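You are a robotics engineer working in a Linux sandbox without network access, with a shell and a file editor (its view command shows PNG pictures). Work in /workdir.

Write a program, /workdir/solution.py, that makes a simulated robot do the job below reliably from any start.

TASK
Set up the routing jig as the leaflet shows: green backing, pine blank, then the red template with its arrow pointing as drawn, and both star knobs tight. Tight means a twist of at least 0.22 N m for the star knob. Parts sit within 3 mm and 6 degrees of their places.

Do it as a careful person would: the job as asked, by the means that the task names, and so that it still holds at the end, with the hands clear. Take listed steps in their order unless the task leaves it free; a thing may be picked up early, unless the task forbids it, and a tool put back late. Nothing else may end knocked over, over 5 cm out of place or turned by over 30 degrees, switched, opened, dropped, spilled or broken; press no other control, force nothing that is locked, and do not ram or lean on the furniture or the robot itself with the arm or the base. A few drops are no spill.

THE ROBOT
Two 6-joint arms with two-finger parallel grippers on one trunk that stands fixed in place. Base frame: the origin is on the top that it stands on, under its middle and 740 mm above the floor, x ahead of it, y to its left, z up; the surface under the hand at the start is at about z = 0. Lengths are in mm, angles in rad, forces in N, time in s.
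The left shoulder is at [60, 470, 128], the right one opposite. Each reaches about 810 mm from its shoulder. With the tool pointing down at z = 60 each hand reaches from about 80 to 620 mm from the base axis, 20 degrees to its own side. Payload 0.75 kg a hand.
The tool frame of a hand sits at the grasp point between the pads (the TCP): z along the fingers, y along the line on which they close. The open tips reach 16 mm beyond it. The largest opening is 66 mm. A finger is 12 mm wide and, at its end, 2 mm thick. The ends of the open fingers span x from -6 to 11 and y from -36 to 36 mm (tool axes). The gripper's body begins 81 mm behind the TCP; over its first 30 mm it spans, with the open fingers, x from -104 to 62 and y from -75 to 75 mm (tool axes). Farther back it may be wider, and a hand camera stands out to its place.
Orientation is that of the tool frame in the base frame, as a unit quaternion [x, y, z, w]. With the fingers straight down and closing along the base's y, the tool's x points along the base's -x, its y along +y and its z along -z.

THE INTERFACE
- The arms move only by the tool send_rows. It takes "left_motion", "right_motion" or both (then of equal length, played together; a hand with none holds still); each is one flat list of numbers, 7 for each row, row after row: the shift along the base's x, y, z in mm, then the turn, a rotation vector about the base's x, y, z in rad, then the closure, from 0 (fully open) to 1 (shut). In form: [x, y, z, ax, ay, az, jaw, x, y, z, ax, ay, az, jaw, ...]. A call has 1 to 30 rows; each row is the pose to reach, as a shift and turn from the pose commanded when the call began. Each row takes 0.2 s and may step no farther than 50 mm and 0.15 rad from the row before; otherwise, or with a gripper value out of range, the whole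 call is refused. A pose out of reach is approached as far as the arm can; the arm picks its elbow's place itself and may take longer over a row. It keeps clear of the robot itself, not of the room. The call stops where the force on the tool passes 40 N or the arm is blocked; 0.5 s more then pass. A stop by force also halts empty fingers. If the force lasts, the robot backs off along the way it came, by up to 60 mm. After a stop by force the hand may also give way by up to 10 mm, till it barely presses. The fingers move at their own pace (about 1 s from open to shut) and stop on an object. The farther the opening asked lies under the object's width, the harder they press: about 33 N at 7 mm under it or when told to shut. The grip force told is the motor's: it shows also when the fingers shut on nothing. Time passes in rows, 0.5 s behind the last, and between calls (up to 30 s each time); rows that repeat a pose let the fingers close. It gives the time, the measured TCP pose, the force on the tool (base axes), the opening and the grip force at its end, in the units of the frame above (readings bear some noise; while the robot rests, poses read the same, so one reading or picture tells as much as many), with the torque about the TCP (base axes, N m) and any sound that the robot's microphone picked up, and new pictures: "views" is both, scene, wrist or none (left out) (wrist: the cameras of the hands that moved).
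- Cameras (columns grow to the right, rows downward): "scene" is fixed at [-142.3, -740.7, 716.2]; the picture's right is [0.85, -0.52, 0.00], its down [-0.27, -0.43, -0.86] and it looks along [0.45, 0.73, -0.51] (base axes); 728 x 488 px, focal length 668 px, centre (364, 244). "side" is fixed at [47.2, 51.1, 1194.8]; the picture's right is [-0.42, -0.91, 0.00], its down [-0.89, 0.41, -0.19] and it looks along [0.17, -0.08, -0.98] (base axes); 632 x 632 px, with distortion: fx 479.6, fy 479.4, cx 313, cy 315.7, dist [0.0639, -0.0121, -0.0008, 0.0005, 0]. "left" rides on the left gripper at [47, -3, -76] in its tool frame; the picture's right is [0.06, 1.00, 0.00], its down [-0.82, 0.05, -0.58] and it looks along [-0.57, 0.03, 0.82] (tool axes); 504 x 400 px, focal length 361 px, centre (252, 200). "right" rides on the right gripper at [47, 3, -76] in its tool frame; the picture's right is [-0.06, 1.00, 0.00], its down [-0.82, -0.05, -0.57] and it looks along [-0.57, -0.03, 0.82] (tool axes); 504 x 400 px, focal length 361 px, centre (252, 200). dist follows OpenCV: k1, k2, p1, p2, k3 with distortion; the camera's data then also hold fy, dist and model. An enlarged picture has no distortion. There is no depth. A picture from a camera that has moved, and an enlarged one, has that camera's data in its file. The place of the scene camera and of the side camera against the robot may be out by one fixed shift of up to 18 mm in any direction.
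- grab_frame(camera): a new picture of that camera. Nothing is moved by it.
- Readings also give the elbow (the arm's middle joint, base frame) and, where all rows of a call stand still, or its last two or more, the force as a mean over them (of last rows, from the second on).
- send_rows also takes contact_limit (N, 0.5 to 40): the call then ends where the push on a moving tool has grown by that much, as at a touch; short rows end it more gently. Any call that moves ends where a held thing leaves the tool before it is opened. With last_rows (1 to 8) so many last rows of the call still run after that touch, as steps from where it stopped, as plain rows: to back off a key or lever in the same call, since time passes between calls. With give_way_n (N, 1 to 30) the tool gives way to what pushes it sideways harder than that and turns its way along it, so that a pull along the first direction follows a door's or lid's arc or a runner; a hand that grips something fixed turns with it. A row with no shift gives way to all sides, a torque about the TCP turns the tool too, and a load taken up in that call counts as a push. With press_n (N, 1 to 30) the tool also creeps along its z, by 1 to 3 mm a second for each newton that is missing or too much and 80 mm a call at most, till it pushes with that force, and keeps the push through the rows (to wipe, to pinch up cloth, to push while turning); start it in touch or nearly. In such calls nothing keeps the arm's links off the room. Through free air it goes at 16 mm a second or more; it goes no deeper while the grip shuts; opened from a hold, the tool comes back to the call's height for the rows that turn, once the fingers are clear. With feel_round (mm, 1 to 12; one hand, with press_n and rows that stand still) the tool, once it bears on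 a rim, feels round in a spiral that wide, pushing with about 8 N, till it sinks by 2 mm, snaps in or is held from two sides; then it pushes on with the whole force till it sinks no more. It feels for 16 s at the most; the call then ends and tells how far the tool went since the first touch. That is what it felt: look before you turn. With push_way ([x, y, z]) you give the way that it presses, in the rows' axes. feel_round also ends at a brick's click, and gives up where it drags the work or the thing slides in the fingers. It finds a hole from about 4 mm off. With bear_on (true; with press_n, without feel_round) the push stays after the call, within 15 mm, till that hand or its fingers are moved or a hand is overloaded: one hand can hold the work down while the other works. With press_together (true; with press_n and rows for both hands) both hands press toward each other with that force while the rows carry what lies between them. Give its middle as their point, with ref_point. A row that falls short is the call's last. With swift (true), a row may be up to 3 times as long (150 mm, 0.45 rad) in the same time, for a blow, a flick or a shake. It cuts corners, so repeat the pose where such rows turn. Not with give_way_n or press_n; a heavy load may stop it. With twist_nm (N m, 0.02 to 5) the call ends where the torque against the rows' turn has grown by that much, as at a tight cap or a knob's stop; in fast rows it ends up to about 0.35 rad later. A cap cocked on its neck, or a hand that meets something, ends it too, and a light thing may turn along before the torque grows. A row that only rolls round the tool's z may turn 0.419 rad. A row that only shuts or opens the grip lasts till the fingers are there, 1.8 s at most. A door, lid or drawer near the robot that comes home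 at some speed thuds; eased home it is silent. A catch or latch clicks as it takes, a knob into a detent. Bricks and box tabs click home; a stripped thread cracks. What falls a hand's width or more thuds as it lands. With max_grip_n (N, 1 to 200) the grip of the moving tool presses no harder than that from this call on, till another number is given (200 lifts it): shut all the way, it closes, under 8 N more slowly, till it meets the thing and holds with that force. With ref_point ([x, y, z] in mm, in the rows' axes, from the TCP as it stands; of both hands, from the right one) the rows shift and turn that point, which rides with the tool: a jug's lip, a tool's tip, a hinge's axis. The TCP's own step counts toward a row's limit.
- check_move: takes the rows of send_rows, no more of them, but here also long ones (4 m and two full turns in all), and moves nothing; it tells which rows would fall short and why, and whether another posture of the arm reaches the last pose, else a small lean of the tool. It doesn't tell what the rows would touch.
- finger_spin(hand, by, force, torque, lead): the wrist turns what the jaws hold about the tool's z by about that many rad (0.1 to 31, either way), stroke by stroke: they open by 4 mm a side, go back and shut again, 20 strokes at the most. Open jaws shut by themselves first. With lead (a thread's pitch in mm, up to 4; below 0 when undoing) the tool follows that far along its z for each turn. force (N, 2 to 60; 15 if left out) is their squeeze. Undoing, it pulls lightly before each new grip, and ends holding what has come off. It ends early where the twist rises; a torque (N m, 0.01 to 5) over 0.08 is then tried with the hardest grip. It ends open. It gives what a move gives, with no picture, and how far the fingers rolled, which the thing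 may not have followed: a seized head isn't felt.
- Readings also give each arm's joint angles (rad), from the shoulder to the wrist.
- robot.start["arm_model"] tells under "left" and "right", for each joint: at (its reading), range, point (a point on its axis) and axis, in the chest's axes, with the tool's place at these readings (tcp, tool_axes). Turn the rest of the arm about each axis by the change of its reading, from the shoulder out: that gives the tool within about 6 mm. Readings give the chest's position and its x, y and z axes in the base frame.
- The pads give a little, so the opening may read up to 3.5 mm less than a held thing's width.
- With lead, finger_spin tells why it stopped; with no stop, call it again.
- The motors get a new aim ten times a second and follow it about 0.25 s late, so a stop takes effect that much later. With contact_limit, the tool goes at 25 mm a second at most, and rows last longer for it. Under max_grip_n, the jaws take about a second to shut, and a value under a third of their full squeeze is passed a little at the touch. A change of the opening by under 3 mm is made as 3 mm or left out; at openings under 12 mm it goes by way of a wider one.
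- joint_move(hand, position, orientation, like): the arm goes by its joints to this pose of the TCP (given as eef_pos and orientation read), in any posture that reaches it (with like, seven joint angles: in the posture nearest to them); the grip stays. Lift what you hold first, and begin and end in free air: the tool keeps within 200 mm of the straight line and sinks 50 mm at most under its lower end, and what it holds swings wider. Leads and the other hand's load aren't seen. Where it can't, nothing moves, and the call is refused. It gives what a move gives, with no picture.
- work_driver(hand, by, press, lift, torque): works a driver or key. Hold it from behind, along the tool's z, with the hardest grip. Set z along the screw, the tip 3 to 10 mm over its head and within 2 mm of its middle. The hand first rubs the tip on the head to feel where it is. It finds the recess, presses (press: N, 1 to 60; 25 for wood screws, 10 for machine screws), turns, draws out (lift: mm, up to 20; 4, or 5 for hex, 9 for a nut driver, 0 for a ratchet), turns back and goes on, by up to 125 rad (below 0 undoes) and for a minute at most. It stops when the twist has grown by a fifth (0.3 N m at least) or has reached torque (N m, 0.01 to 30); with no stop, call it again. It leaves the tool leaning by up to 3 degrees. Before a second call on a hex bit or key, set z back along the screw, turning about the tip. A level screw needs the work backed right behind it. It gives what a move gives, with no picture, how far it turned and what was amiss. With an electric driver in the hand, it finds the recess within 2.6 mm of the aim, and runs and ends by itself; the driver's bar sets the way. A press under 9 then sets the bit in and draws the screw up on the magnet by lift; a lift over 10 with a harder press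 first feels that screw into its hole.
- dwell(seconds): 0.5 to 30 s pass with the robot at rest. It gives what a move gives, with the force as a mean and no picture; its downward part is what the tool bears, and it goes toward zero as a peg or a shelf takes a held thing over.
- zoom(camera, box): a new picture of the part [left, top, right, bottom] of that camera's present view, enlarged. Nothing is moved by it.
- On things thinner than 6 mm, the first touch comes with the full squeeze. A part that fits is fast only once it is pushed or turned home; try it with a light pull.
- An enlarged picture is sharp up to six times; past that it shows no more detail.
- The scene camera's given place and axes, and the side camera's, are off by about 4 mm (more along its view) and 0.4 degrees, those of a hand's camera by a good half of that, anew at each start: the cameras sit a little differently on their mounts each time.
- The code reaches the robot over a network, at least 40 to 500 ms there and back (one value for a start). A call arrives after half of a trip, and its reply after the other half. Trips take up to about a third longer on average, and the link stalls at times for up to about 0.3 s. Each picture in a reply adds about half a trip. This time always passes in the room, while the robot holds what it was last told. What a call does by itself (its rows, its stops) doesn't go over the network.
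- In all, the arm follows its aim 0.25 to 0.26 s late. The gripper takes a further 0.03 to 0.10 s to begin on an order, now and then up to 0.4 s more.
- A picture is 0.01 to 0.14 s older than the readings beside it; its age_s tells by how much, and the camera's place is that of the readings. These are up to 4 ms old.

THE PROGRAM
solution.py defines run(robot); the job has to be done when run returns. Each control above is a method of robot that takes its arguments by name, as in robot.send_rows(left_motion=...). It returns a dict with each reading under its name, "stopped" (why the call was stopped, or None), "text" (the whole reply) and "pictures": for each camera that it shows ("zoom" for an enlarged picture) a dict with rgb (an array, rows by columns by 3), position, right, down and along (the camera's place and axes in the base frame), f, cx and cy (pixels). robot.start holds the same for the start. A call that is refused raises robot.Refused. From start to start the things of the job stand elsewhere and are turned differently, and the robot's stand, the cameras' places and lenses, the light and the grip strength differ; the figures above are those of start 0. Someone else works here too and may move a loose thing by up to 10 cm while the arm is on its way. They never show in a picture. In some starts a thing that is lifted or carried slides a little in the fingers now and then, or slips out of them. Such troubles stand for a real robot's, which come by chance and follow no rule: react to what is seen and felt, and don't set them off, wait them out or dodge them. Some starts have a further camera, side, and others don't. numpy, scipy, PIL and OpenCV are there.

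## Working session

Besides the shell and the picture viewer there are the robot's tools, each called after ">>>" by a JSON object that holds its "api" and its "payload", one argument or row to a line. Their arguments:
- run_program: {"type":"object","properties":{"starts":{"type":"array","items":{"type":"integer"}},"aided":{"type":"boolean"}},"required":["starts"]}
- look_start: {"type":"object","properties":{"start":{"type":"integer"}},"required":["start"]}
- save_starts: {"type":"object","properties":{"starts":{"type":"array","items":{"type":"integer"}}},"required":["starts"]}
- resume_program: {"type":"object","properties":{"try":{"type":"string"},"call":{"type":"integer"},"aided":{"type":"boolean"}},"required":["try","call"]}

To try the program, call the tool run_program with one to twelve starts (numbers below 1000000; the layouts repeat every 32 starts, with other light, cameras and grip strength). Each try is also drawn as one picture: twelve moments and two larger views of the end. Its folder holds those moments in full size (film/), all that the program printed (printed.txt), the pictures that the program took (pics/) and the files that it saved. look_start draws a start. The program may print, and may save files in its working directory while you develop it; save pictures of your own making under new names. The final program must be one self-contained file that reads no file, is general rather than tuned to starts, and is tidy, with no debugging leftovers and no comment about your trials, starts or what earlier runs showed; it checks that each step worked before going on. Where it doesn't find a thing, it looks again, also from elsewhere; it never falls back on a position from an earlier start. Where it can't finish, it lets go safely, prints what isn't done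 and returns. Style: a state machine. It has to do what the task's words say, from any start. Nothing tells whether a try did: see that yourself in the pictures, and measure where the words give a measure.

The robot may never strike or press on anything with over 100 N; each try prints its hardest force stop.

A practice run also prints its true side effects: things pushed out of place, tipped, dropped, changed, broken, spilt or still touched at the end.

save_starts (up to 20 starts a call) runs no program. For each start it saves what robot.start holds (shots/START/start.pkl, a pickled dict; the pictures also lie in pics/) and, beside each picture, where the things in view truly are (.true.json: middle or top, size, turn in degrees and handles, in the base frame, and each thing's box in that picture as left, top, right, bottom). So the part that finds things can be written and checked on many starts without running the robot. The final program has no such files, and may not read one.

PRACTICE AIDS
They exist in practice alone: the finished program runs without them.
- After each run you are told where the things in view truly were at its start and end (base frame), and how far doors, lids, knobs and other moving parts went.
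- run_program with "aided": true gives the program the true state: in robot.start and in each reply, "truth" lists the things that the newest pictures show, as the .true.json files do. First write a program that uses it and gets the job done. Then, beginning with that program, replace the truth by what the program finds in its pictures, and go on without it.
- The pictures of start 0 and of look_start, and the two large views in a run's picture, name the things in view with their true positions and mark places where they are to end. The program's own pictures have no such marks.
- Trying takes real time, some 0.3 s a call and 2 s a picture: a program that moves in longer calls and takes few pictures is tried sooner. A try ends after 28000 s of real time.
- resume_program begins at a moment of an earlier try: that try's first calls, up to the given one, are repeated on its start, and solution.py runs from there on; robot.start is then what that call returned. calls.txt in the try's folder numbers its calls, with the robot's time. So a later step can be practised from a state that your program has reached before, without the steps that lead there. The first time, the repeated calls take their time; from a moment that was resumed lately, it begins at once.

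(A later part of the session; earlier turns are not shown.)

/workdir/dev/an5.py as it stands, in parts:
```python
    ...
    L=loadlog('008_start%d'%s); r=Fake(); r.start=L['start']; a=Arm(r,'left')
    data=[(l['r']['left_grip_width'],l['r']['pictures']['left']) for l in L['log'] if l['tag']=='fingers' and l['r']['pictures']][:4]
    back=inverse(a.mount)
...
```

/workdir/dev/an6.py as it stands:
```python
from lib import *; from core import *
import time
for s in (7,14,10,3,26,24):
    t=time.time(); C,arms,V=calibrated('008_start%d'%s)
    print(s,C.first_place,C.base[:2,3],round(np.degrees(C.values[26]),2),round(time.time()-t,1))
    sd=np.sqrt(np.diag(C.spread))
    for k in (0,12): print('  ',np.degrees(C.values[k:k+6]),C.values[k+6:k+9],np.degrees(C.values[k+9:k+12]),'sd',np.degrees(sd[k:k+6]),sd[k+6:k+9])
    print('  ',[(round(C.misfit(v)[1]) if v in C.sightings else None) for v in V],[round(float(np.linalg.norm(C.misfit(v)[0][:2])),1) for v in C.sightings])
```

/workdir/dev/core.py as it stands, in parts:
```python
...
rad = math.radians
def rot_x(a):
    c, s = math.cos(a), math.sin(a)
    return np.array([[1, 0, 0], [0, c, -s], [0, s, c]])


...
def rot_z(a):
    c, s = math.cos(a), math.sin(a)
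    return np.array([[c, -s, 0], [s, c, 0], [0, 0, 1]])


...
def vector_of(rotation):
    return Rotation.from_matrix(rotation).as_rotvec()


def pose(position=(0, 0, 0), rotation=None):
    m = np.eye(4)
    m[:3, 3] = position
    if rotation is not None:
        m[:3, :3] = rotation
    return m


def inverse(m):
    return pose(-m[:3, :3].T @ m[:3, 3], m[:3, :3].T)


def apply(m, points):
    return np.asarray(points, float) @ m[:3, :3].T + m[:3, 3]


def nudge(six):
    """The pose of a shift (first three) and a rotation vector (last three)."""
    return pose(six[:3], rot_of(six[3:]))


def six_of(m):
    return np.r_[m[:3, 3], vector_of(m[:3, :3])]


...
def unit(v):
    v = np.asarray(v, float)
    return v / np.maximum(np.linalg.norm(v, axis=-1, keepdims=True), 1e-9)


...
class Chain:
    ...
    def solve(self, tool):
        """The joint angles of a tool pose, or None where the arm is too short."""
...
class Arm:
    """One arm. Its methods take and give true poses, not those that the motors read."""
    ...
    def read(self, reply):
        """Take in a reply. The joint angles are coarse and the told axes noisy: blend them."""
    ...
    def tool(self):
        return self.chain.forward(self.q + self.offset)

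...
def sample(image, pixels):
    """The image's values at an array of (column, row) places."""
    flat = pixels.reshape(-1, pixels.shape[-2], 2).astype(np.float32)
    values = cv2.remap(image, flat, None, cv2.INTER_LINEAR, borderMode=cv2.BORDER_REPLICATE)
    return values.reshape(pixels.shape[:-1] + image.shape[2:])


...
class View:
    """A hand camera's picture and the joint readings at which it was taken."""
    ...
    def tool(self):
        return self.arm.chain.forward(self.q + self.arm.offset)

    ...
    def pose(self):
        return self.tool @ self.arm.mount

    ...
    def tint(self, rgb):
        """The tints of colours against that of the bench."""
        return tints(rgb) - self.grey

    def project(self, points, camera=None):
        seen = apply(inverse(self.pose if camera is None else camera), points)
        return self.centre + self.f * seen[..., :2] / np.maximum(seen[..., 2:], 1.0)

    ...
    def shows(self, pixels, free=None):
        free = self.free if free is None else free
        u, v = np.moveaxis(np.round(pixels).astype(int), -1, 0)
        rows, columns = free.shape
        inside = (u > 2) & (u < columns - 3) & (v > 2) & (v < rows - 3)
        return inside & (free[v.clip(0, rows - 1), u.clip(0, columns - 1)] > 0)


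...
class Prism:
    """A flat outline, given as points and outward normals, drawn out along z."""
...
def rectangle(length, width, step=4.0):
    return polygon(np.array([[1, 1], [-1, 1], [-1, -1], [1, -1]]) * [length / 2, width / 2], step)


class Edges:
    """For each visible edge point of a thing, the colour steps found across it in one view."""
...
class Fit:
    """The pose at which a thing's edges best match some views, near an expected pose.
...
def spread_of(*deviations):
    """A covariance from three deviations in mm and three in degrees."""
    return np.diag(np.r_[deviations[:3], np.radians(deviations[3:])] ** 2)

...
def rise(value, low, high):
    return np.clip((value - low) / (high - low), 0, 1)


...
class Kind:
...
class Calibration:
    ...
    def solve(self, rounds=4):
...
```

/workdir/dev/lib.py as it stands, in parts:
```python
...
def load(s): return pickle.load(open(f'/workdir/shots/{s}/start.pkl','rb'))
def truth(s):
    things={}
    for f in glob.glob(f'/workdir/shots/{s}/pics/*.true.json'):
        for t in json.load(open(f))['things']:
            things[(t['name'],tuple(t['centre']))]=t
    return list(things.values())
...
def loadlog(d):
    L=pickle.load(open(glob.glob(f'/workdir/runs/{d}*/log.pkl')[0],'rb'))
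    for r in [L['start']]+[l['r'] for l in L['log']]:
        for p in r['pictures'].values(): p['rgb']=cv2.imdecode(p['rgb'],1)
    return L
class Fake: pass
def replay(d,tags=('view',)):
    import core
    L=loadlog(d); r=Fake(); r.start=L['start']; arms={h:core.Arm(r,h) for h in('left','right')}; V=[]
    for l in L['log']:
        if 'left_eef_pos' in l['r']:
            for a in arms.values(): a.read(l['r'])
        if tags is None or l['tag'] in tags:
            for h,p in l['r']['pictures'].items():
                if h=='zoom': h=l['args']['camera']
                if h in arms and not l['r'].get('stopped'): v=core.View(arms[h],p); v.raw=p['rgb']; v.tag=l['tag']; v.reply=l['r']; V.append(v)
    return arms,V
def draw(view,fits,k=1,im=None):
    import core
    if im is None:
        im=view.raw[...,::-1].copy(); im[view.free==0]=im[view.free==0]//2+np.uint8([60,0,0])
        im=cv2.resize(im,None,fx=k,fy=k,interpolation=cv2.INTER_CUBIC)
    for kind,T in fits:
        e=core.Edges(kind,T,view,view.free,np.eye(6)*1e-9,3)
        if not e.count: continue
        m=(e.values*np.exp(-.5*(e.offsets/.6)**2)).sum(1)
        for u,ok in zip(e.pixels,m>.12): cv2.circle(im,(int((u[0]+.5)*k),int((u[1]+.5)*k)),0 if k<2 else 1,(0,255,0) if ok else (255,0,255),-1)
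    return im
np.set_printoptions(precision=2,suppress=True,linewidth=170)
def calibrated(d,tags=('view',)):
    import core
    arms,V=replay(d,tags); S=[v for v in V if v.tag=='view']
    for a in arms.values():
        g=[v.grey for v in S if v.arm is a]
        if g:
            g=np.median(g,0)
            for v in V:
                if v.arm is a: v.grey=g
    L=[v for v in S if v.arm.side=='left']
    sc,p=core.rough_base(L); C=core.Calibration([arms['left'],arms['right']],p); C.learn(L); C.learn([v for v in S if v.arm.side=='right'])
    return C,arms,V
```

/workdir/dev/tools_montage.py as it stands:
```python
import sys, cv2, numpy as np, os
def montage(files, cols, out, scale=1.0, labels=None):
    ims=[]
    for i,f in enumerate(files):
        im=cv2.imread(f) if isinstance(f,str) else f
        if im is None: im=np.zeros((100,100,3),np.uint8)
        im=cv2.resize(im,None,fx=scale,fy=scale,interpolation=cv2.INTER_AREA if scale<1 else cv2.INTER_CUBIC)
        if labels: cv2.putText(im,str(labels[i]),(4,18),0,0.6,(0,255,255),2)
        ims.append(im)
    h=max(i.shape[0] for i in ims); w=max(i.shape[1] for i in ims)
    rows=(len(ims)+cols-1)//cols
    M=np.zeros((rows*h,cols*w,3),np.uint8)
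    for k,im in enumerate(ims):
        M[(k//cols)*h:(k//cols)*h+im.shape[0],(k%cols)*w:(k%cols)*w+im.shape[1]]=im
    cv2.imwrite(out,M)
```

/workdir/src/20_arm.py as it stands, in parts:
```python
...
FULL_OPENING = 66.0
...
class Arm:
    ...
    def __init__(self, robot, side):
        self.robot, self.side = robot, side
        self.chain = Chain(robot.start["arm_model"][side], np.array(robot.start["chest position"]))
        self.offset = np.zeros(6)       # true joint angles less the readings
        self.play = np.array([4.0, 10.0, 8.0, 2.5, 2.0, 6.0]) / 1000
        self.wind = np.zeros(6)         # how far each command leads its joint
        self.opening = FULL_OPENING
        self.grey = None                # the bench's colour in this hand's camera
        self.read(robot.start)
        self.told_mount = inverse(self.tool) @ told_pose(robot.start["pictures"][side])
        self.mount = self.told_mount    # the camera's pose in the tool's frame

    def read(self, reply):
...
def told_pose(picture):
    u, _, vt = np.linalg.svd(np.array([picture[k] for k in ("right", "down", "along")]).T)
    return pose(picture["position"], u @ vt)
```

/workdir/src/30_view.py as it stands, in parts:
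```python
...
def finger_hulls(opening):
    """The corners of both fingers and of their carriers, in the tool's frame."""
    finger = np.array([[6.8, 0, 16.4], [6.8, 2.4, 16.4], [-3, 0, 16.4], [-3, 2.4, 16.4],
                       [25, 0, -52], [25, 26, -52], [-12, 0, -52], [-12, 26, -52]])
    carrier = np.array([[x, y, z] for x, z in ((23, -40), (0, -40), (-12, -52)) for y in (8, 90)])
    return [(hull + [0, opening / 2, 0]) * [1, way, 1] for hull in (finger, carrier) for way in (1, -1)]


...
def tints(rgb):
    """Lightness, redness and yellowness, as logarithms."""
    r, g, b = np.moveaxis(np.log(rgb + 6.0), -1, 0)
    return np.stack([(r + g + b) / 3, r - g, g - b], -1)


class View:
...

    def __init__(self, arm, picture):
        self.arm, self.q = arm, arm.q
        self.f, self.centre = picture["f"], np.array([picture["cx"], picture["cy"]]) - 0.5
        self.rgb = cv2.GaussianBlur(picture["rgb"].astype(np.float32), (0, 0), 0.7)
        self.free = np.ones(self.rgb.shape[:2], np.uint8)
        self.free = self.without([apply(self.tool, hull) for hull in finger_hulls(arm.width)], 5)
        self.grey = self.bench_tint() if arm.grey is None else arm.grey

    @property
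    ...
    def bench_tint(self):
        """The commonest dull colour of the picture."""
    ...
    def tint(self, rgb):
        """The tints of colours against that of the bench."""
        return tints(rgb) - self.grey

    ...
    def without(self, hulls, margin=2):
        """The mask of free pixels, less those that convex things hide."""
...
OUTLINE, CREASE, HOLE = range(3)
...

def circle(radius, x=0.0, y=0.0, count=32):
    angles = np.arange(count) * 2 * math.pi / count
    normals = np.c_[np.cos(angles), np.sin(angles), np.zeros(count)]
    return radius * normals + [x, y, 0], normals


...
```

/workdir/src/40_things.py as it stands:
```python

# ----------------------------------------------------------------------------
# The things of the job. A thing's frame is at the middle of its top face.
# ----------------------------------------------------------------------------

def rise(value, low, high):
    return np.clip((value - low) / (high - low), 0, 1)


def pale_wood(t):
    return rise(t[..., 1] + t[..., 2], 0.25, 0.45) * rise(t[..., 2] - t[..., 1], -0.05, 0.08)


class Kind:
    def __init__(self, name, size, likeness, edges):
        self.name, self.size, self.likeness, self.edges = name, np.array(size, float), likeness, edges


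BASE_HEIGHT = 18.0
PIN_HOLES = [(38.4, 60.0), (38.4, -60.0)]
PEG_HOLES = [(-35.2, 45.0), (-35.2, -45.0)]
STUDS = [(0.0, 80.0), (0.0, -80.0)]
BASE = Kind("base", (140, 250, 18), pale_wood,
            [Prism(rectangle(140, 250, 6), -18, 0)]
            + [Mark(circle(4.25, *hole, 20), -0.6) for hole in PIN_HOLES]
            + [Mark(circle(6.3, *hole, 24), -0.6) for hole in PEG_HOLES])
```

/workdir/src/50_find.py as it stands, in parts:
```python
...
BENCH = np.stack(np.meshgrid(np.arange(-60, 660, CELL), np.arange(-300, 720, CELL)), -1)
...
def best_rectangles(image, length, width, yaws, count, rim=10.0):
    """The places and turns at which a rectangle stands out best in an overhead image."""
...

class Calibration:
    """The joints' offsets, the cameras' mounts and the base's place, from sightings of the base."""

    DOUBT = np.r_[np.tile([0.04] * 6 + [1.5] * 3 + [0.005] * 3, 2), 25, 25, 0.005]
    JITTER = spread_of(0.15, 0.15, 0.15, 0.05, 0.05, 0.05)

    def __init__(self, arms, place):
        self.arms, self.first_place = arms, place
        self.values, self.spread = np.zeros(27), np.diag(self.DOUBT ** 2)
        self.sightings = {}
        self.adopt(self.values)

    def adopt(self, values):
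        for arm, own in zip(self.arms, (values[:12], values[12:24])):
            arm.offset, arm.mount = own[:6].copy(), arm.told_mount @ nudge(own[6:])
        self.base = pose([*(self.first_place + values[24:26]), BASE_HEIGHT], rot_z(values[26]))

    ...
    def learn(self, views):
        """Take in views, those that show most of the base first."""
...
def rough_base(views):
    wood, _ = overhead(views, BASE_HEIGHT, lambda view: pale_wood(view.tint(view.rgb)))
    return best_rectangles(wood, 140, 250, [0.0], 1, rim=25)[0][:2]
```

```bash
cd /workdir/dev; cat > an7.py <<'EOF'
from lib import *; from core import *
M={'left':[],'right':[]}
for s in range(32):
    r=Fake(); r.start=load(s)
    for h in M:
        a=Arm(r,h); M[h].append(np.r_[a.told_mount[:3,3],np.degrees(vector_of(a.told_mount[:3,:3])),r.start['pictures'][h]['f'],a.width])
for h in M: m=np.array(M[h]); print(h,m.mean(0),m.std(0),m.min(0),m.max(0),sep='\n')
ims=[]
for s in range(8):
    p=load(s)['pictures']['left']['rgb'][...,::-1]
    ims+= [(255*(p[90:170,85:165]/255.)**.5).astype(np.uint8),(255*(p[100:180,325:405]/255.)**.5).astype(np.uint8)]
montage(ims,8,'../tmp/a.png',2.5)
EOF
python3 an7.py
```

```text
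left
[ 47.    -2.94 -74.72 -28.1  -26.46  83.58 360.7   65.99]
[0.54 0.51 0.26 0.06 0.05 0.06 0.   0.07]
[ 46.01  -3.76 -75.15 -28.21 -26.55  83.43 360.7   65.9 ]
[ 47.86  -2.06 -74.04 -27.96 -26.34  83.71 360.7   66.1 ]
right
[ 47.1    3.03 -76.09 -26.86 -28.55  90.23 360.7   65.99]
[0.85 0.9  0.15 0.07 0.05 0.06 0.   0.07]
[ 45.49   1.37 -76.37 -26.97 -28.64  90.14 360.7   65.9 ]
[ 48.49   4.36 -75.74 -26.68 -28.41  90.35 360.7   66.1 ]
```

View /workdir/tmp/a.png

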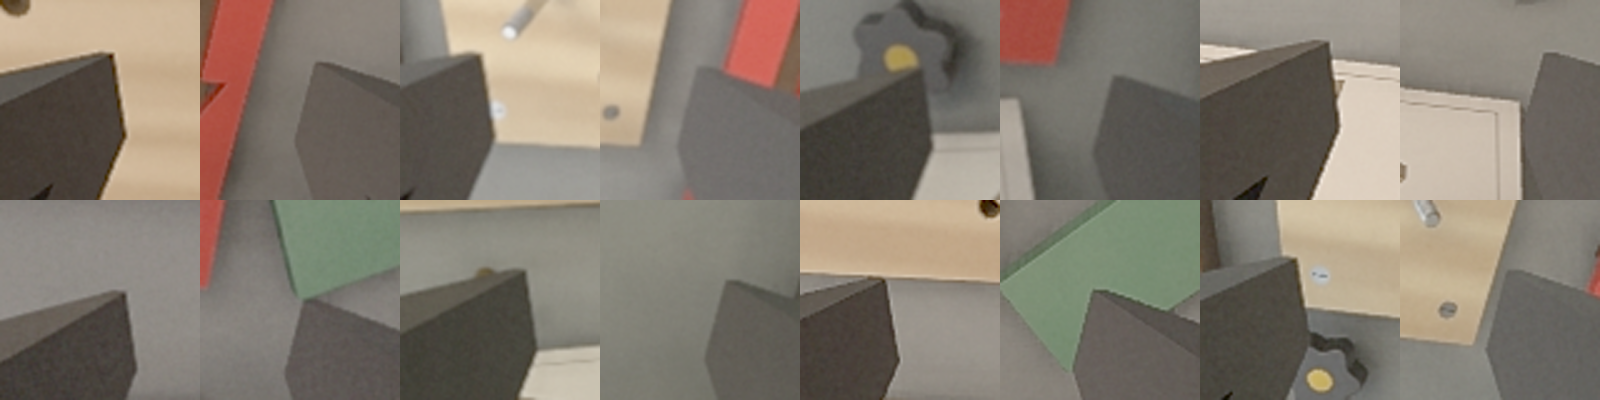

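```bash
cd /workdir/dev; cat > an8.py <<'EOF'
from lib import *; from core import *
from scipy.sparse import lil_matrix
def line_pts(G,w):
    xo,yo,x1,t,x2,xi,zt=G
    P=[];A=[];O=[]
    for s in(1,-1):
        for a,b,n,o in (([x1,t,16],[xo,yo,-30],30,[1,0,0]),([x1,0,16],[x2,0,zt],8,[0,-1,0]),([x2,0,zt],[xi,0,-40],30,[0,-1,0])):
            a=(np.array(a)+[0,w/2,0])*[1,s,1]; b=(np.array(b)+[0,w/2,0])*[1,s,1]
            P.append(np.linspace(a,b,n+2)[1:-1]); A.append(np.tile(unit(b-a),(n,1))); O.append(np.tile(np.array(o)*[1,s,1],(n,1)))
    return np.vstack(P),np.vstack(A),np.vstack(O).astype(float)
class E:
    def __init__(s,G,w): s.d=line_pts(G,w)
    def edges(s,eye): return (*s.d,np.zeros(len(s.d[0]),int))
dark=lambda t: 1-rise(t[...,0],-0.7,-0.2)
groups=[]
for s in range(32):
    r=Fake(); r.start=load(s)
    for h in('left','right'):
        a=Arm(r,h); v=View(a,r.start['pictures'][h]); v.w=a.width; groups.append([v])
for s in (7,14,10,3,26,24):
    arms,V=replay('008_start%d'%s,('fingers',))
    for v in V: v.w=v.reply['left_grip_width']
    groups.append(V[:3])
G=np.array([18,17,6.5,2,-2.7,-12,16.]); D=[np.eye(4)]*len(groups)
for it in range(3):
    obs=[]
    for gi,g in enumerate(groups):
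        for v in g:
            v.free[:]=1; v.grey=v.grey*[0,1,1]+[4.6,0,0]
            K=Kind('f',(1,1,1),dark,[E(G,v.w)]); f=Fit(K,v.tool@D[gi],spread_of(2,2,2,.5,.5,.5),[v]); e=f.edges[0]
            P=line_pts(G,v.w)[0]; idx=np.flatnonzero(v.shows(v.project(apply(f.pose,P))))
            e=Edges(K,f.pose,v,v.free,np.eye(6)*1e-9,3); k=(e.values*np.exp(-.5*(e.offsets/2)**2)).argmax(1); ar=np.arange(len(k)); ok=e.values[ar,k]>.2
            obs.append((gi,v,idx[ok],(e.pixels+e.offsets[ar,k][:,None]*e.normal)[ok],e.normal[ok]))
    def res(x):
        out=[]
        for gi,v,idx,m,n in obs:
            C=apply(inverse(v.arm.mount)@nudge(x[7+6*gi:][:6]),line_pts(x[:7],v.w)[0][idx]); out.append(((v.centre+v.f*C[:,:2]/C[:,2:]-m)*n).sum(1))
        d=np.array([six_of(inverse(g[0].arm.mount)@nudge(x[7+6*gi:][:6])@g[0].arm.mount) for gi,g in enumerate(groups)])
        return np.r_[np.concatenate(out),(d/[1.5,1.5,1.5,.004,.004,.004]).ravel()*.2]
    N=sum(len(o[2]) for o in obs); S=lil_matrix((N+6*len(groups),7+6*len(groups))); r0=0
    for gi,v,idx,m,n in obs: S[r0:r0+len(idx),:7]=1; S[r0:r0+len(idx),7+6*gi:13+6*gi]=1; r0+=len(idx)
    for gi in range(len(groups)): S[N+6*gi:N+6*gi+6,7+6*gi:13+6*gi]=1
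    r=least_squares(res,np.r_[G,np.concatenate([six_of(d) for d in D])],jac_sparsity=S,loss='soft_l1',f_scale=.3,x_scale='jac',max_nfev=25)
    G=r.x[:7]; D=[nudge(x) for x in r.x[7:].reshape(-1,6)]
    print(G,np.median(abs(r.fun[:N])),np.percentile(abs(r.fun[:N]),90),N/len(obs))
X=r.x[7:].reshape(-1,6)*[1,1,1,57.3,57.3,57.3]
print(X[0:64:2].mean(0),X[0:64:2].std(0)); print(X[1:64:2].mean(0),X[1:64:2].std(0))
for k,s in enumerate((7,14,10,3,26,24)):
    m=groups[64+k][0].arm.mount; print(s,X[64+k],X[2*s],six_of(inverse(m)@inverse(D[64+k])@m)*[1,1,1,57.3,57.3,57.3])
EOF
time python3 an8.py
```

```text
[ 17.88  16.96   6.74   2.74  -2.94 -11.86  15.75] 0.14130410972057153 1.1626020647346988 111.82926829268293
[ 17.48  18.82   6.99   3.3   -2.57 -11.85  16.14] 0.10178984912399842 0.5035303943595965 112.03658536585365
[ 17.92  18.76   7.41   3.32  -2.15 -11.41  16.14] 0.1007440688675002 0.5094929764787441 110.4390243902439
[ 0.26 -0.44  1.28 -0.33  0.04 -0.13] [2.15 1.48 2.05 0.26 0.29 0.2 ]
[ 0.95  0.24 -0.51  0.35  0.18  0.13] [2.23 1.47 1.74 0.27 0.27 0.21]
7 [ 1.35 -1.85  0.68  0.17 -0.48  0.37] [ 1.27 -1.97  1.19 -0.09  0.15  0.13] [ 1.21  2.3   0.33  0.47  0.37 -0.19]
14 [ 1.8  -2.37 -1.42  0.23 -0.76  0.44] [ 1.48 -2.55 -0.35 -0.13 -0.08  0.1 ] [ 1.55  1.88  2.34  0.74  0.48 -0.2 ]
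10 [-1.14 -0.28 -0.03  0.03 -0.65 -0.16] [-1.52 -0.36  1.15 -0.16 -0.11 -0.34] [ 0.38  0.07 -0.57  0.64 -0.03  0.17]
3 [ 2.56  1.    1.18 -0.22 -0.2  -0.1 ] [ 2.55  0.74  1.41 -0.5   0.44 -0.3 ] [-0.8   3.05  0.49  0.22 -0.22 -0.04]
26 [-3.01 -1.23  4.13  0.05 -0.57  0.36] [-3.37 -1.33  5.26 -0.09 -0.19  0.15] [ 0.99  0.88 -5.02  0.57  0.27 -0.25]
24 [ 2.88 -0.52 -0.41 -0.17 -0.26  0.21] [ 2.59 -0.66  0.62 -0.44  0.46  0.02] [ 0.39  2.54  2.04  0.27 -0.   -0.26]
real	0m30.733s
user	0m29.852s
sys	0m0.608s
```

```bash
cd /workdir/dev; python3 - <<'EOF'
s=open('an8.py').read()
s=s.replace("    r=least_squares(res,np.r_[G,np.concatenate([six_of(d) for d in D])],jac_sparsity=S,loss='soft_l1',f_scale=.3,x_scale='jac',max_nfev=25)",
"""    from scipy.optimize._numdiff import approx_derivative,group_columns
    x=np.r_[G,np.concatenate([six_of(d) for d in D])]; gc=group_columns(S)
    for k in range(8):
        f=res(x); J=approx_derivative(res,x,'2-point',abs_step=1e-5,sparsity=(S,gc)).toarray(); w=1/(1+(f/.3)**2); w[N:]=1
        x=x-np.linalg.solve(J.T@(J*w[:,None]),J.T@(w*f))
    r=Fake(); r.x=x; r.fun=res(x)
    if it==2:
        for lo,hi in((0,64),(64,200)):
            acc=[[] for _ in range(136)]; r0=0
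            for gi,v,idx,m,n in obs:
                if lo<=gi<hi:
                    for j,i in enumerate(idx): acc[i].append(r.fun[r0+j])
                r0+=len(idx)
            print(np.array([np.median(a) if a else np.nan for a in acc])[::2])""").replace("[1.5,1.5,1.5,.004,.004,.004]).ravel()*.2","[2,2,2,.004,.004,.004]).ravel()*.5")
open('an8.py','w').write(s)
EOF
time python3 an8.py
```

```text
[ 18.12  20.31   8.31   2.31  -1.53 -10.9   16.16] 0.10515987487190429 0.49116432842984176 111.82926829268293
[ 17.99  20.68   8.33   2.22  -1.52 -10.9   16.18] 0.10172056494710562 0.49752816295374797 109.54878048780488
[ 0.01 -0.01 -0.01 -0.02 -0.   -0.02 -0.   -0.01  0.    0.02  0.01  0.17   nan   nan   nan  0.01  0.04  0.01  0.04 -0.02 -0.03 -0.03 -0.02 -0.02 -0.02 -0.    0.02  0.02
 -0.01 -0.01 -0.02  0.01 -0.    0.02  0.04  0.01  0.01 -0.   -0.    0.02  0.   -0.   -0.02 -0.09  0.19   nan   nan   nan   nan -0.    0.02  0.04  0.03 -0.04 -0.01 -0.02
 -0.02 -0.01 -0.02 -0.01  0.    0.01  0.02  0.01  0.03  0.02 -0.02 -0.01]
[ 0.18  0.11  0.1   0.1   0.1   0.09  0.03  0.09  0.06  0.04  0.05  0.04 -0.1  -0.07 -0.14 -0.42 -0.36 -0.29 -0.18  0.12  0.5   0.99  1.5   1.71  1.1   1.13  1.53  0.88
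  1.63  1.84  1.61  1.69  2.04  2.16 -0.14 -0.12 -0.1  -0.04 -0.1  -0.03 -0.02  0.02  0.06  0.04  0.1   0.05 -0.    0.    0.03 -0.26 -0.28 -0.41 -0.42 -0.17  0.42  0.91
  1.49  0.77  0.77  0.76  1.18  1.57  1.57  1.9   2.43  2.95  2.91  3.13]
[ 17.97  20.73   8.34   2.18  -1.52 -10.9   16.18] 0.10049241656032627 0.49774525149655446 109.42682926829268
[-0.33 -0.43  1.22 -0.28 -0.04 -0.1 ] [2.13 1.48 2.04 0.23 0.21 0.18]
[ 0.35  0.23 -0.56  0.3   0.08  0.1 ] [2.21 1.48 1.74 0.23 0.19 0.19]
7 [ 0.66 -1.9   0.99  0.09 -0.17  0.27] [ 0.67 -1.98  1.13 -0.1   0.04  0.12] [ 1.49  1.45 -0.35  0.16  0.24 -0.16]
14 [ 1.09 -2.47 -1.05  0.04 -0.44  0.24] [ 0.89 -2.55 -0.42 -0.13 -0.16  0.11] [ 2.12  1.06  1.6   0.44  0.19 -0.15]
10 [-1.93 -0.26  0.59  0.05 -0.22 -0.17] [-2.1  -0.35  1.08 -0.15 -0.14 -0.33] [ 0.43 -0.88 -1.57  0.22 -0.04  0.18]
3 [ 1.87  1.05  1.44 -0.03 -0.03 -0.03] [ 1.91  0.73  1.47 -0.41  0.23 -0.27] [-1.1   2.35 -0.14  0.03 -0.04  0.01]
26 [-3.99 -1.34  5.23 -0.06 -0.1   0.17] [-3.94 -1.34  5.17 -0.11 -0.16  0.14] [ 1.5  -0.03 -6.52  0.1   0.06 -0.17]
24 [ 2.2  -0.48 -0.18 -0.03 -0.11  0.25] [ 1.97 -0.67  0.6  -0.4   0.29  0.03] [ 0.19  1.88  1.44  0.11  0.12 -0.22]
real	0m16.834s
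user	0m19.182s
sys	0m0.573s
```

```bash
cd /workdir; python3 - <<'EOF'
p='/workdir/src/30_view.py'; s=open(p).read()
s=s.replace('''    finger = np.array([[6.8, 0, 16.4], [6.8, 2.4, 16.4], [-3, 0, 16.4], [-3, 2.4, 16.4],
                       [25, 0, -52], [25, 26, -52], [-12, 0, -52], [-12, 26, -52]])''','''    finger = np.array([[8.3, 0, 16.1], [8.3, 2.2, 16.1], [-1.5, 0, 16.1], [-1.5, 2.2, 16.1],
                       [22.6, 0, -52], [22.6, 29.5, -52], [-12.9, 0, -52], [-12.9, 29.5, -52]])''')
s=s.replace('''    def __init__(self, arm, picture):
        self.arm, self.q = arm, arm.q
''','''    def __init__(self, arm, picture, q, opening=None):
        self.arm, self.q = arm, q
''')
s=s.replace('''        self.free = self.without([apply(self.tool, hull) for hull in finger_hulls(arm.width)], 5)
        self.grey = self.bench_tint() if arm.grey is None else arm.grey
''','''        if opening is not None:
            self.free = self.without([apply(self.tool, hull) for hull in finger_hulls(opening)], 3)
''')
s=s.replace("return tints(rgb) - self.grey","return tints(rgb) - self.arm.grey")
s=s.replace('''def circle(radius''','''class Lines:
    """Straight stretches of an outline: (start, end, outward way) each."""

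    def __init__(self, lines, step=2.0):
        rows = [(point, unit(np.subtract(b, a)), out) for a, b, out in lines
                for point in np.linspace(a, b, round(math.dist(a, b) / step) + 2)[1:-1]]
        self.rows = np.array(rows, float)

    def edges(self, eye):
        return (*np.moveaxis(self.rows, 1, 0), np.full(len(self.rows), OUTLINE))


def circle(radius''')
open(p,'w').write(s)
p='/workdir/src/20_arm.py'; s=open(p).read()
s=s.replace("self.grey = None                # the","self.grey = np.zeros(3)         # the")
s=s.replace('''        self.told_mount = inverse(self.tool) @ told_pose(robot.start["pictures"][side])
        self.mount = self.told_mount    # the camera's pose in the tool's frame
''','''        self.mount = inverse(self.tool) @ told_pose(robot.start["pictures"][side])
        self.first_mount = self.mount   # the camera's pose in the tool's frame, before calibration
''')
open(p,'w').write(s)
p='/workdir/src/50_find.py'; s=open(p).read()
s=s.replace("arm.told_mount @","arm.first_mount @").replace("[0.04] * 6 + [1.5] * 3 + [0.005] * 3","[0.04] * 6 + [0.6] * 3 + [0.004] * 3")
s=s.replace('''class Calibration:''','''def learn_camera(arm, shots):
    """From pictures with the fingers open, learn the camera's colour cast and its place on the hand."""
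    arm.grey = np.median([View(arm, picture, q, FULL_OPENING).bench_tint() for picture, q in shots], axis=0)
    blend = View(arm, {**shots[0][0], "rgb": np.mean([picture["rgb"] for picture, _ in shots], axis=0)}, arm.q)
    fit = Fit(FINGERS, blend.tool, spread_of(2.2, 2.2, 2.2, 0.25, 0.25, 0.25), [blend], tries=60)
    if fit.support > 0.6:
        arm.mount = arm.first_mount = inverse(fit.pose) @ blend.pose
    return [View(arm, picture, q, FULL_OPENING) for picture, q in shots]


class Calibration:''')
s=s.replace('''    return best_rectangles(wood, 140, 250, [0.0], 1, rim=25)[0][:2]''','''    return best_rectangles(wood * (BENCH[..., 1] > -50), 140, 250, [0.0], 1, rim=25)[0][:2]''')
open(p,'w').write(s)
p='/workdir/src/40_things.py'; s=open(p).read()
s=s.replace('''class Kind:''','''def black(t):
    return 1 - rise(t[..., 0], -0.7, -0.2)


class Kind:''')
s+='''FINGERS = Kind("fingers", (10, 70, 70), black, [Lines([
    (np.multiply(a, [1, way, 1]), np.multiply(b, [1, way, 1]), np.multiply(out, [1, way, 1]))
    for way in (1, -1) for a, b, out in (((8.3, 35.2, 16), (18, 53.7, -30), (1, 0, 0)),
                                         ((8.3, 33, 16), (-1.5, 33, 16.2), (0, -1, 0)),
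                                         ((-1.5, 33, 16.2), (-10.9, 33, -40), (0, -1, 0)))], 1.2)])
'''
open(p,'w').write(s)
p='/workdir/dev/lib.py'; s=open(p).read()
s=s[:s.index('class Fake')]+'''class Fake: pass
def calibrated(d):
    import core
    L=loadlog(d); r=Fake(); r.start=L['start']; arms={h:core.Arm(r,h) for h in('left','right')}; S=[]
    for l in L['log']:
        if 'left_eef_pos' in l['r']:
            for a in arms.values(): a.read(l['r'])
        for h,p in l['r']['pictures'].items():
            if h=='zoom': h=l['args']['camera']
            if h in arms and not (l['tag']=='view' and l['r'].get('stopped')): S.append((arms[h],p,arms[h].q,arms[h].width,l))
    for a in arms.values():
        sh=[(p,q) for b,p,q,w,l in S if b is a and l['tag']=='view']
        if sh: core.learn_camera(a,sh)
    V=[]
    for a,p,q,w,l in S:
        v=core.View(a,p,q,w); v.raw=p['rgb']; v.tag=l['tag']; v.reply=l['r']; v.w=w; V.append(v)
    Lf=[v for v in V if v.arm.side=='left' and v.tag=='view']
    sc,p=core.rough_base(Lf); C=core.Calibration([arms['left'],arms['right']],p); C.learn(Lf); C.learn([v for v in V if v.arm.side=='right' and v.tag=='view'])
    return C,arms,V
'''+s[s.index('def draw'):s.index('def calibrated')]
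open(p,'w').write(s)
EOF
python3 dev/build.py; cd dev; sed -i 's/for v in V\],/for v in V if v.tag=="view"],/' an6.py; python3 an6.py
```

```text
7 [338. 214.] [343.14 192.51] -0.05 1.7
   [-0.44  0.34 -0.73  1.7  -0.45  2.85] [-0.03 -0.44 -0.06] [-0.09  0.01 -0.02] sd [0.13 0.13 0.16 0.06 0.11 0.25] [0.39 0.42 0.46]
   [ 0.74  0.22 -0.15 -2.31 -1.49  1.8 ] [0.11 0.09 0.22] [ 0.1  -0.06 -0.04] sd [0.08 0.17 0.3  0.1  0.21 0.26] [0.4  0.42 0.49]
   [1, 2, 1, 2, 1, 0, 1, 0, None, 0, 0, 0] [0.0, 0.5, 0.1, 0.1, 0.1, 0.1, 0.4, 0.2, 0.1, 0.1, 0.1]
14 [342. 180.] [329.83 195.22] 0.13 1.7
   [ 0.55 -0.2   0.56 -1.52  1.58 -1.34] [-0.06  0.5   0.17] [0.16 0.05 0.06] sd [0.12 0.12 0.15 0.05 0.1  0.24] [0.38 0.41 0.46]
   [ 0.26 -0.31  0.26 -0.34  1.26  1.31] [ 0.31 -0.13 -0.15] [-0.28 -0.33 -0.26] sd [0.08 0.18 0.31 0.1  0.22 0.26] [0.4  0.42 0.49]
   [1, 1, 1, 1, 1, 0, 1, 0, None, 1, 0, 1] [0.1, 0.3, 0.1, 0.3, 0.1, 0.2, 0.2, 0.1, 0.2, 0.1, 0.1]
10 [392. 302.] [386.97 292.61] -0.29 1.6
   [-0.36 -0.2   0.1   1.56  0.14  0.68] [-0.33 -0.01 -0.15] [-0.17  0.11  0.12] sd [0.22 0.16 0.2  0.07 0.13 0.27] [0.37 0.44 0.5 ]
   [-1.62 -0.    0.07  2.64  3.06 -1.43] [-0.34 -0.41 -0.37] [ 0.12 -0.23 -0.13] sd [0.17 0.39 0.72 0.15 0.54 0.33] [0.53 0.51 0.55]
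   [2, 1, 2, 0, 1, None, None, 1, 2, None, 1, None, 1] [0.2, 0.2, 0.1, 0.1, 0.1, 0.3, 1.1, 0.7, 0.5]
3 [312. 324.] [286.37 292.19] 0.4 1.6
   [-2.44 -0.24  0.05  6.01  0.68  0.59] [-0.44  0.08  0.35] [0.12 0.39 0.33] sd [0.2  0.14 0.15 0.06 0.11 0.26] [0.37 0.42 0.44]
   [ 0.43 -0.24  0.5  -0.66 -0.86  3.67] [ 0.14 -0.24 -0.26] [ 0.06 -0.08 -0.04] sd [0.12 0.27 0.48 0.12 0.33 0.32] [0.46 0.45 0.54]
   [2, 2, 1, 0, 2, 0, None, 1, 0, None, 1, None, 0] [0.3, 0.0, 0.1, 0.2, 0.3, 0.1, 0.1, 0.2, 0.1, 0.0]
26 [390. 214.] [389.39 191.34] -0.2 1.5
   [-0.46 -0.15  0.08  2.4  -0.89 -0.41] [-0.21  0.11 -0.12] [-0.24  0.01  0.04] sd [0.13 0.14 0.17 0.07 0.11 0.25] [0.37 0.43 0.47]
   [ 0.5   0.27 -0.14 -2.86  0.69  3.8 ] [ 0.06  0.02 -0.03] [-0.06 -0.27 -0.15] sd [0.09 0.19 0.33 0.1  0.24 0.26] [0.41 0.42 0.49]
   [1, 1, 0, 1, 0, None, 0, 0, None, 1, 0, 1] [0.3, 0.2, 0.2, 0.1, 0.1, 0.1, 0.1, 0.1, 0.2, 0.2]
24 [392. 198.] [384.76 194.31] 0.21 1.4
   [-0.87 -0.25  0.28  2.25  0.72  2.87] [-0.09  0.36  0.08] [0.23 0.17 0.09] sd [0.14 0.14 0.17 0.07 0.12 0.25] [0.37 0.43 0.48]
   [-1.11 -0.94  1.05  3.38  0.2  -2.22] [-0.09 -0.15 -0.7 ] [-0.35 -0.26 -0.2 ] sd [0.1  0.19 0.32 0.11 0.24 0.26] [0.48 0.49 0.51]
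   [5, 2, 3, 1, 3, None, 0, 4, None, 2, 1, 1] [0.7, 0.4, 0.4, 0.3, 0.3, 0.0, 0.4, 0.4, 0.1, 0.0]
```

```bash
cd /workdir/dev; cat >> lib.py <<'EOF'
def alltruth(s):
    T=[t for t in truth(s%32)]
    return T
EOF
cat > an9.py <<'EOF'
from lib import *; from core import *
import collections
acc=collections.defaultdict(list); crops=collections.defaultdict(list)
for s in (7,14,10,3,26,24):
    C,arms,V=calibrated('008_start%d'%s); V=[v for v in V if v.tag=='view']
    T=truth(s)+[dict(name='base',centre=[*C.base[:2,3],9],size=[140,250,18],yaw=0,tilt=0,foot_top_z=[0,18])]
    for t in T:
        n=t['name']; c=np.array([*t['centre'][:2],t['foot_top_z'][1]],float); R=rot_z(rad(t['yaw']))
        if n=='arrow template': P=[[x,y,0] for x in(-70,-40,0,70) for y in(-20,20)]
        elif n in('stop peg',): P=[[0,0,-20 if not t['tilt'] else -3]]
        elif n=='star knob': P=[[11*np.cos(a),11*np.sin(a),0] for a in range(6)]
        elif n=='spacer collar': P=[[7*np.cos(a),7*np.sin(a),0] for a in range(6)]
        elif n=='aluminum fence': P=[[x,0,0] for x in(-60,-20,20,60)]
        elif n in('fiberboard backing','pine blank','base','peg holder'): P=[[x*t['size'][0],y*t['size'][1],0] for x in(-.4,-.13,.13,.4) for y in(-.3,-.1,.1,.3)]
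        elif n=='routing jig leaflet': continue
        else: continue
        P=np.array(P)@R.T+c
        for v in V:
            u=v.project(P); ok=v.shows(u)
            if ok.sum()>=len(P)/2 and np.linalg.norm(c-v.pose[:3,3])<520:
                acc[n].append(np.median(v.tint(sample(v.rgb,u[None,ok])[0]),0))
                if n in('stop peg','star knob','spacer collar'):
                    m=v.project(np.array(t['centre'])); im=cv2.getRectSubPix(v.raw[...,::-1].copy(),(64,64),tuple(map(float,m))); crops[n].append(im)
for n,a in acc.items(): print(n,len(a)); print(np.percentile(a,[2,10,50,90,98],axis=0).T)
ims=[]
for n in crops: ims+=crops[n][:42:1]+[np.zeros((64,64,3),np.uint8)]*(42-len(crops[n][:42]))
montage(ims,14,'../tmp/a.png',2)
EOF
python3 an9.py
```

```text
aluminum fence 44
[[-0.29 -0.17  0.38  0.81  0.89]
 [-0.05 -0.03  0.01  0.05  0.06]
 [-0.1  -0.07 -0.03  0.    0.02]]
fiberboard backing 16
[[-0.56 -0.47 -0.32 -0.02 -0.01]
 [-0.35 -0.35 -0.33 -0.32 -0.31]
 [ 0.25  0.25  0.26  0.27  0.28]]
pine blank 22
[[0.15 0.2  0.41 0.57 0.63]
 [0.18 0.19 0.2  0.21 0.22]
 [0.28 0.28 0.29 0.31 0.31]]
arrow template 22
[[-0.8  -0.77 -0.46 -0.13  0.1 ]
 [ 0.62  0.88  1.22  1.29  1.29]
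 [ 0.03  0.05  0.12  0.15  0.15]]
stop peg 45
[[-1.17 -1.   -0.71 -0.27 -0.15]
 [ 0.03  0.12  0.24  0.29  0.32]
 [ 0.04  0.28  0.88  1.23  1.27]]
spacer collar 49
[[-0.16  0.07  0.51  0.7   0.82]
 [ 0.01  0.02  0.04  0.05  0.07]
 [-0.    0.01  0.02  0.04  0.08]]
star knob 62
[[-1.14 -1.02 -0.55 -0.29 -0.06]
 [-0.01  0.01  0.04  0.06  0.07]
 [-0.07 -0.04 -0.01  0.01  0.04]]
peg holder 17
[[-0.52 -0.43 -0.18  0.07  0.09]
 [ 0.22  0.26  0.27  0.31  0.31]
 [ 0.11  0.16  0.21  0.27  0.28]]
base 40
[[-0.04  0.04  0.26  0.39  0.49]
 [ 0.14  0.15  0.16  0.19  0.2 ]
 [ 0.22  0.22  0.24  0.26  0.26]]
```

View /workdir/tmp/a.png

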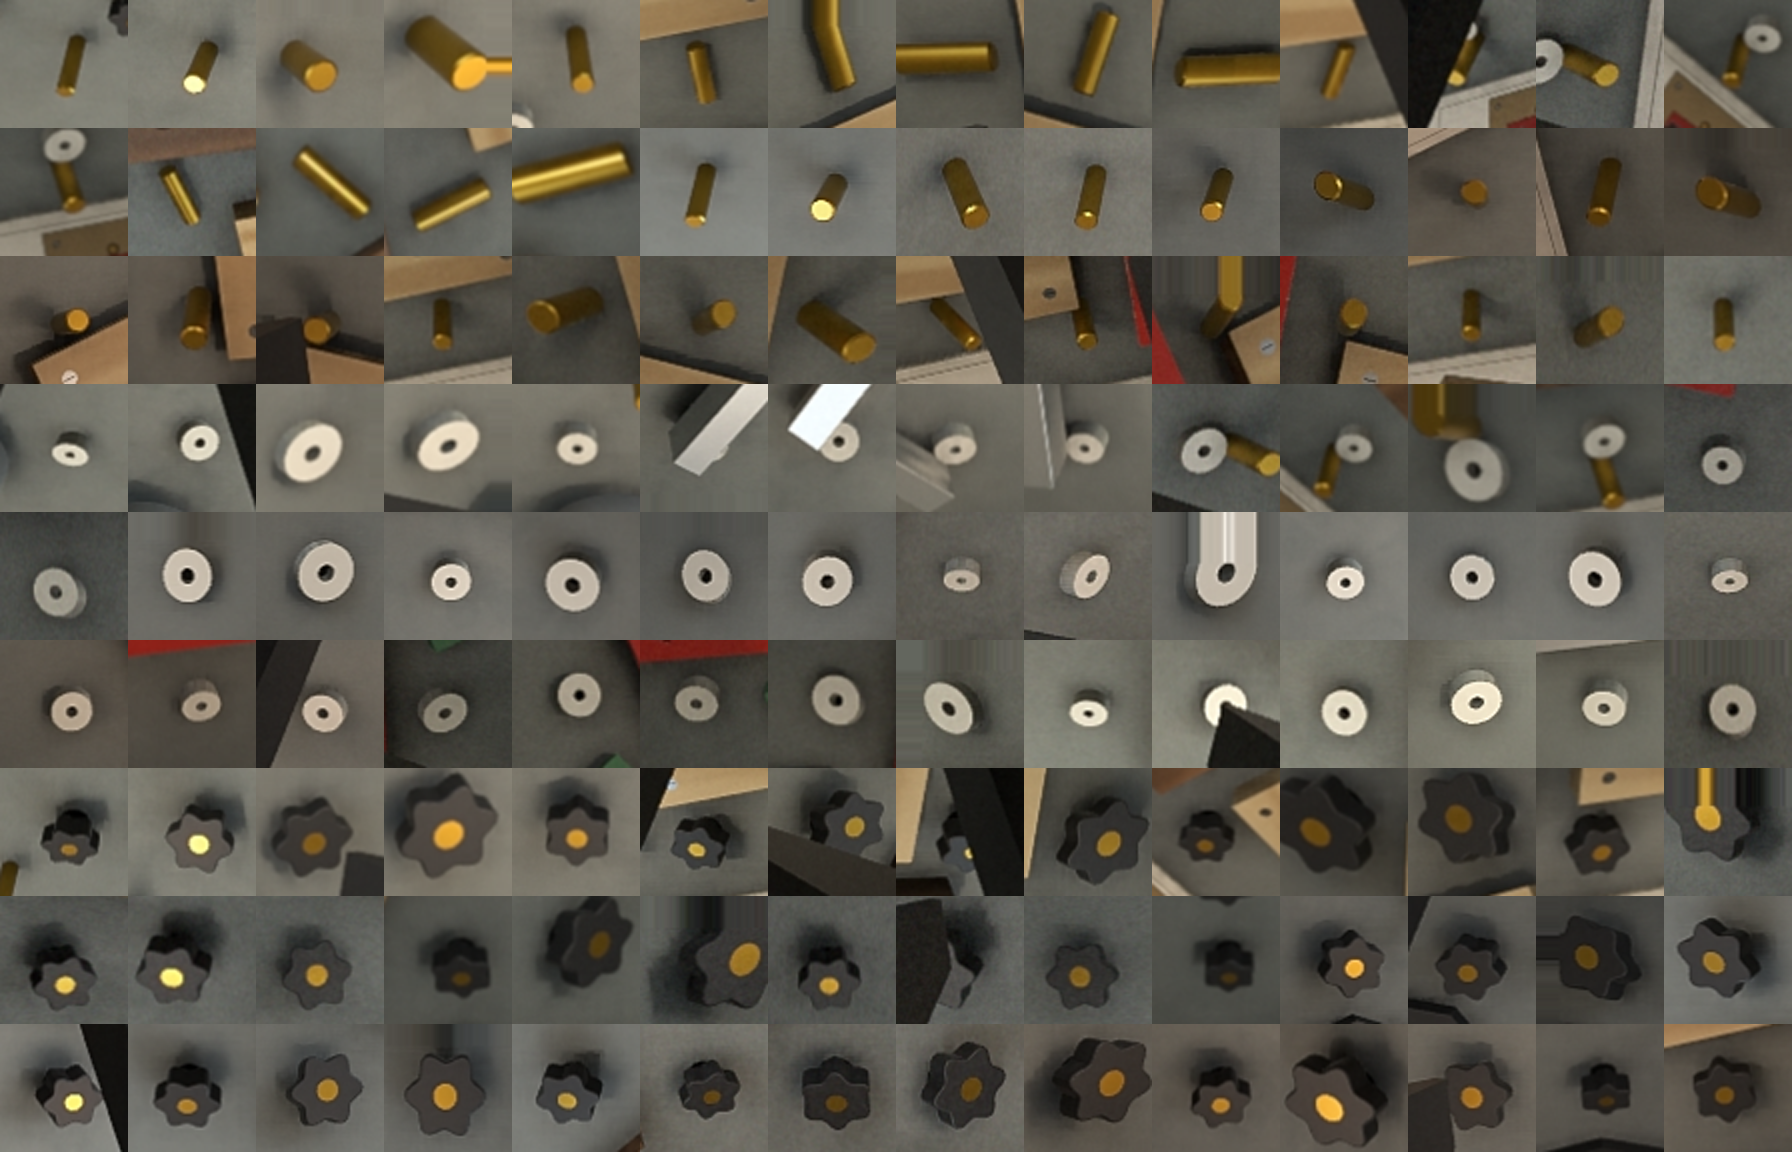

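```bash
cd /workdir/dev; cat >> lib.py <<'EOF'
def rectify(v,T,L,W,res):
    import core
    x,y=np.meshgrid(np.arange(-L/2,L/2,res)+res/2,np.arange(W/2,-W/2,-res)-res/2)
    return core.sample(v.raw[...,::-1].copy(),v.project(core.apply(T,np.dstack([x,y,0*x]))))
def grid(im,res,step=10):
    h,w=im.shape[:2]; im=im.copy()
    for k in np.arange(-200,201,step):
        x=int(w/2+k/res); y=int(h/2-k/res)
        if 0<=x<w: im[:6+6*(k%50==0),x]=(0,255,255); im[-6:,x]=(0,255,255)
        if 0<=y<h: im[y,:6+6*(k%50==0)]=(0,255,255); im[y,-6:]=(0,255,255)
    return im
EOF
cat > an10.py <<'EOF'
from lib import *; from core import *
C,arms,V=calibrated('008_start7')
K=Kind('t',(192,54,8),lambda t:rise(t[...,1],.3,.6),[Prism(rectangle(192,54),-8,0)])
f=Fit(K,pose([309,391,20],rot_z(rad(-2))),spread_of(3,3,1,.5,.5,2),V[:4]); print(f.pose[:3,3],f.support)
ims=[grid(rectify(V[i],f.pose,220,70,.2),.2) for i in(2,3)]
ims.append(np.hstack([grid(rectify(V[i],pose([200,2,24]),50,70,.2),.2) for i in (6,14,12)]))
T=C.base@pose([0,80,30],rot_x(rad(90))); 
ims.append(np.hstack([grid(rectify(V[i],C.base@pose([0,y,30],rot_z(a)@rot_x(rad(90))),40,70,.2),.2) for i,y,a in ((4,-80,0),(14,-80,0),(14,80,0),(16,-80,rad(-40)))]))
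montage(ims,1,'../tmp/a.png')
EOF
python3 an10.py
```

```text
[313.83 389.12  20.48] 0.9802430051166042
```

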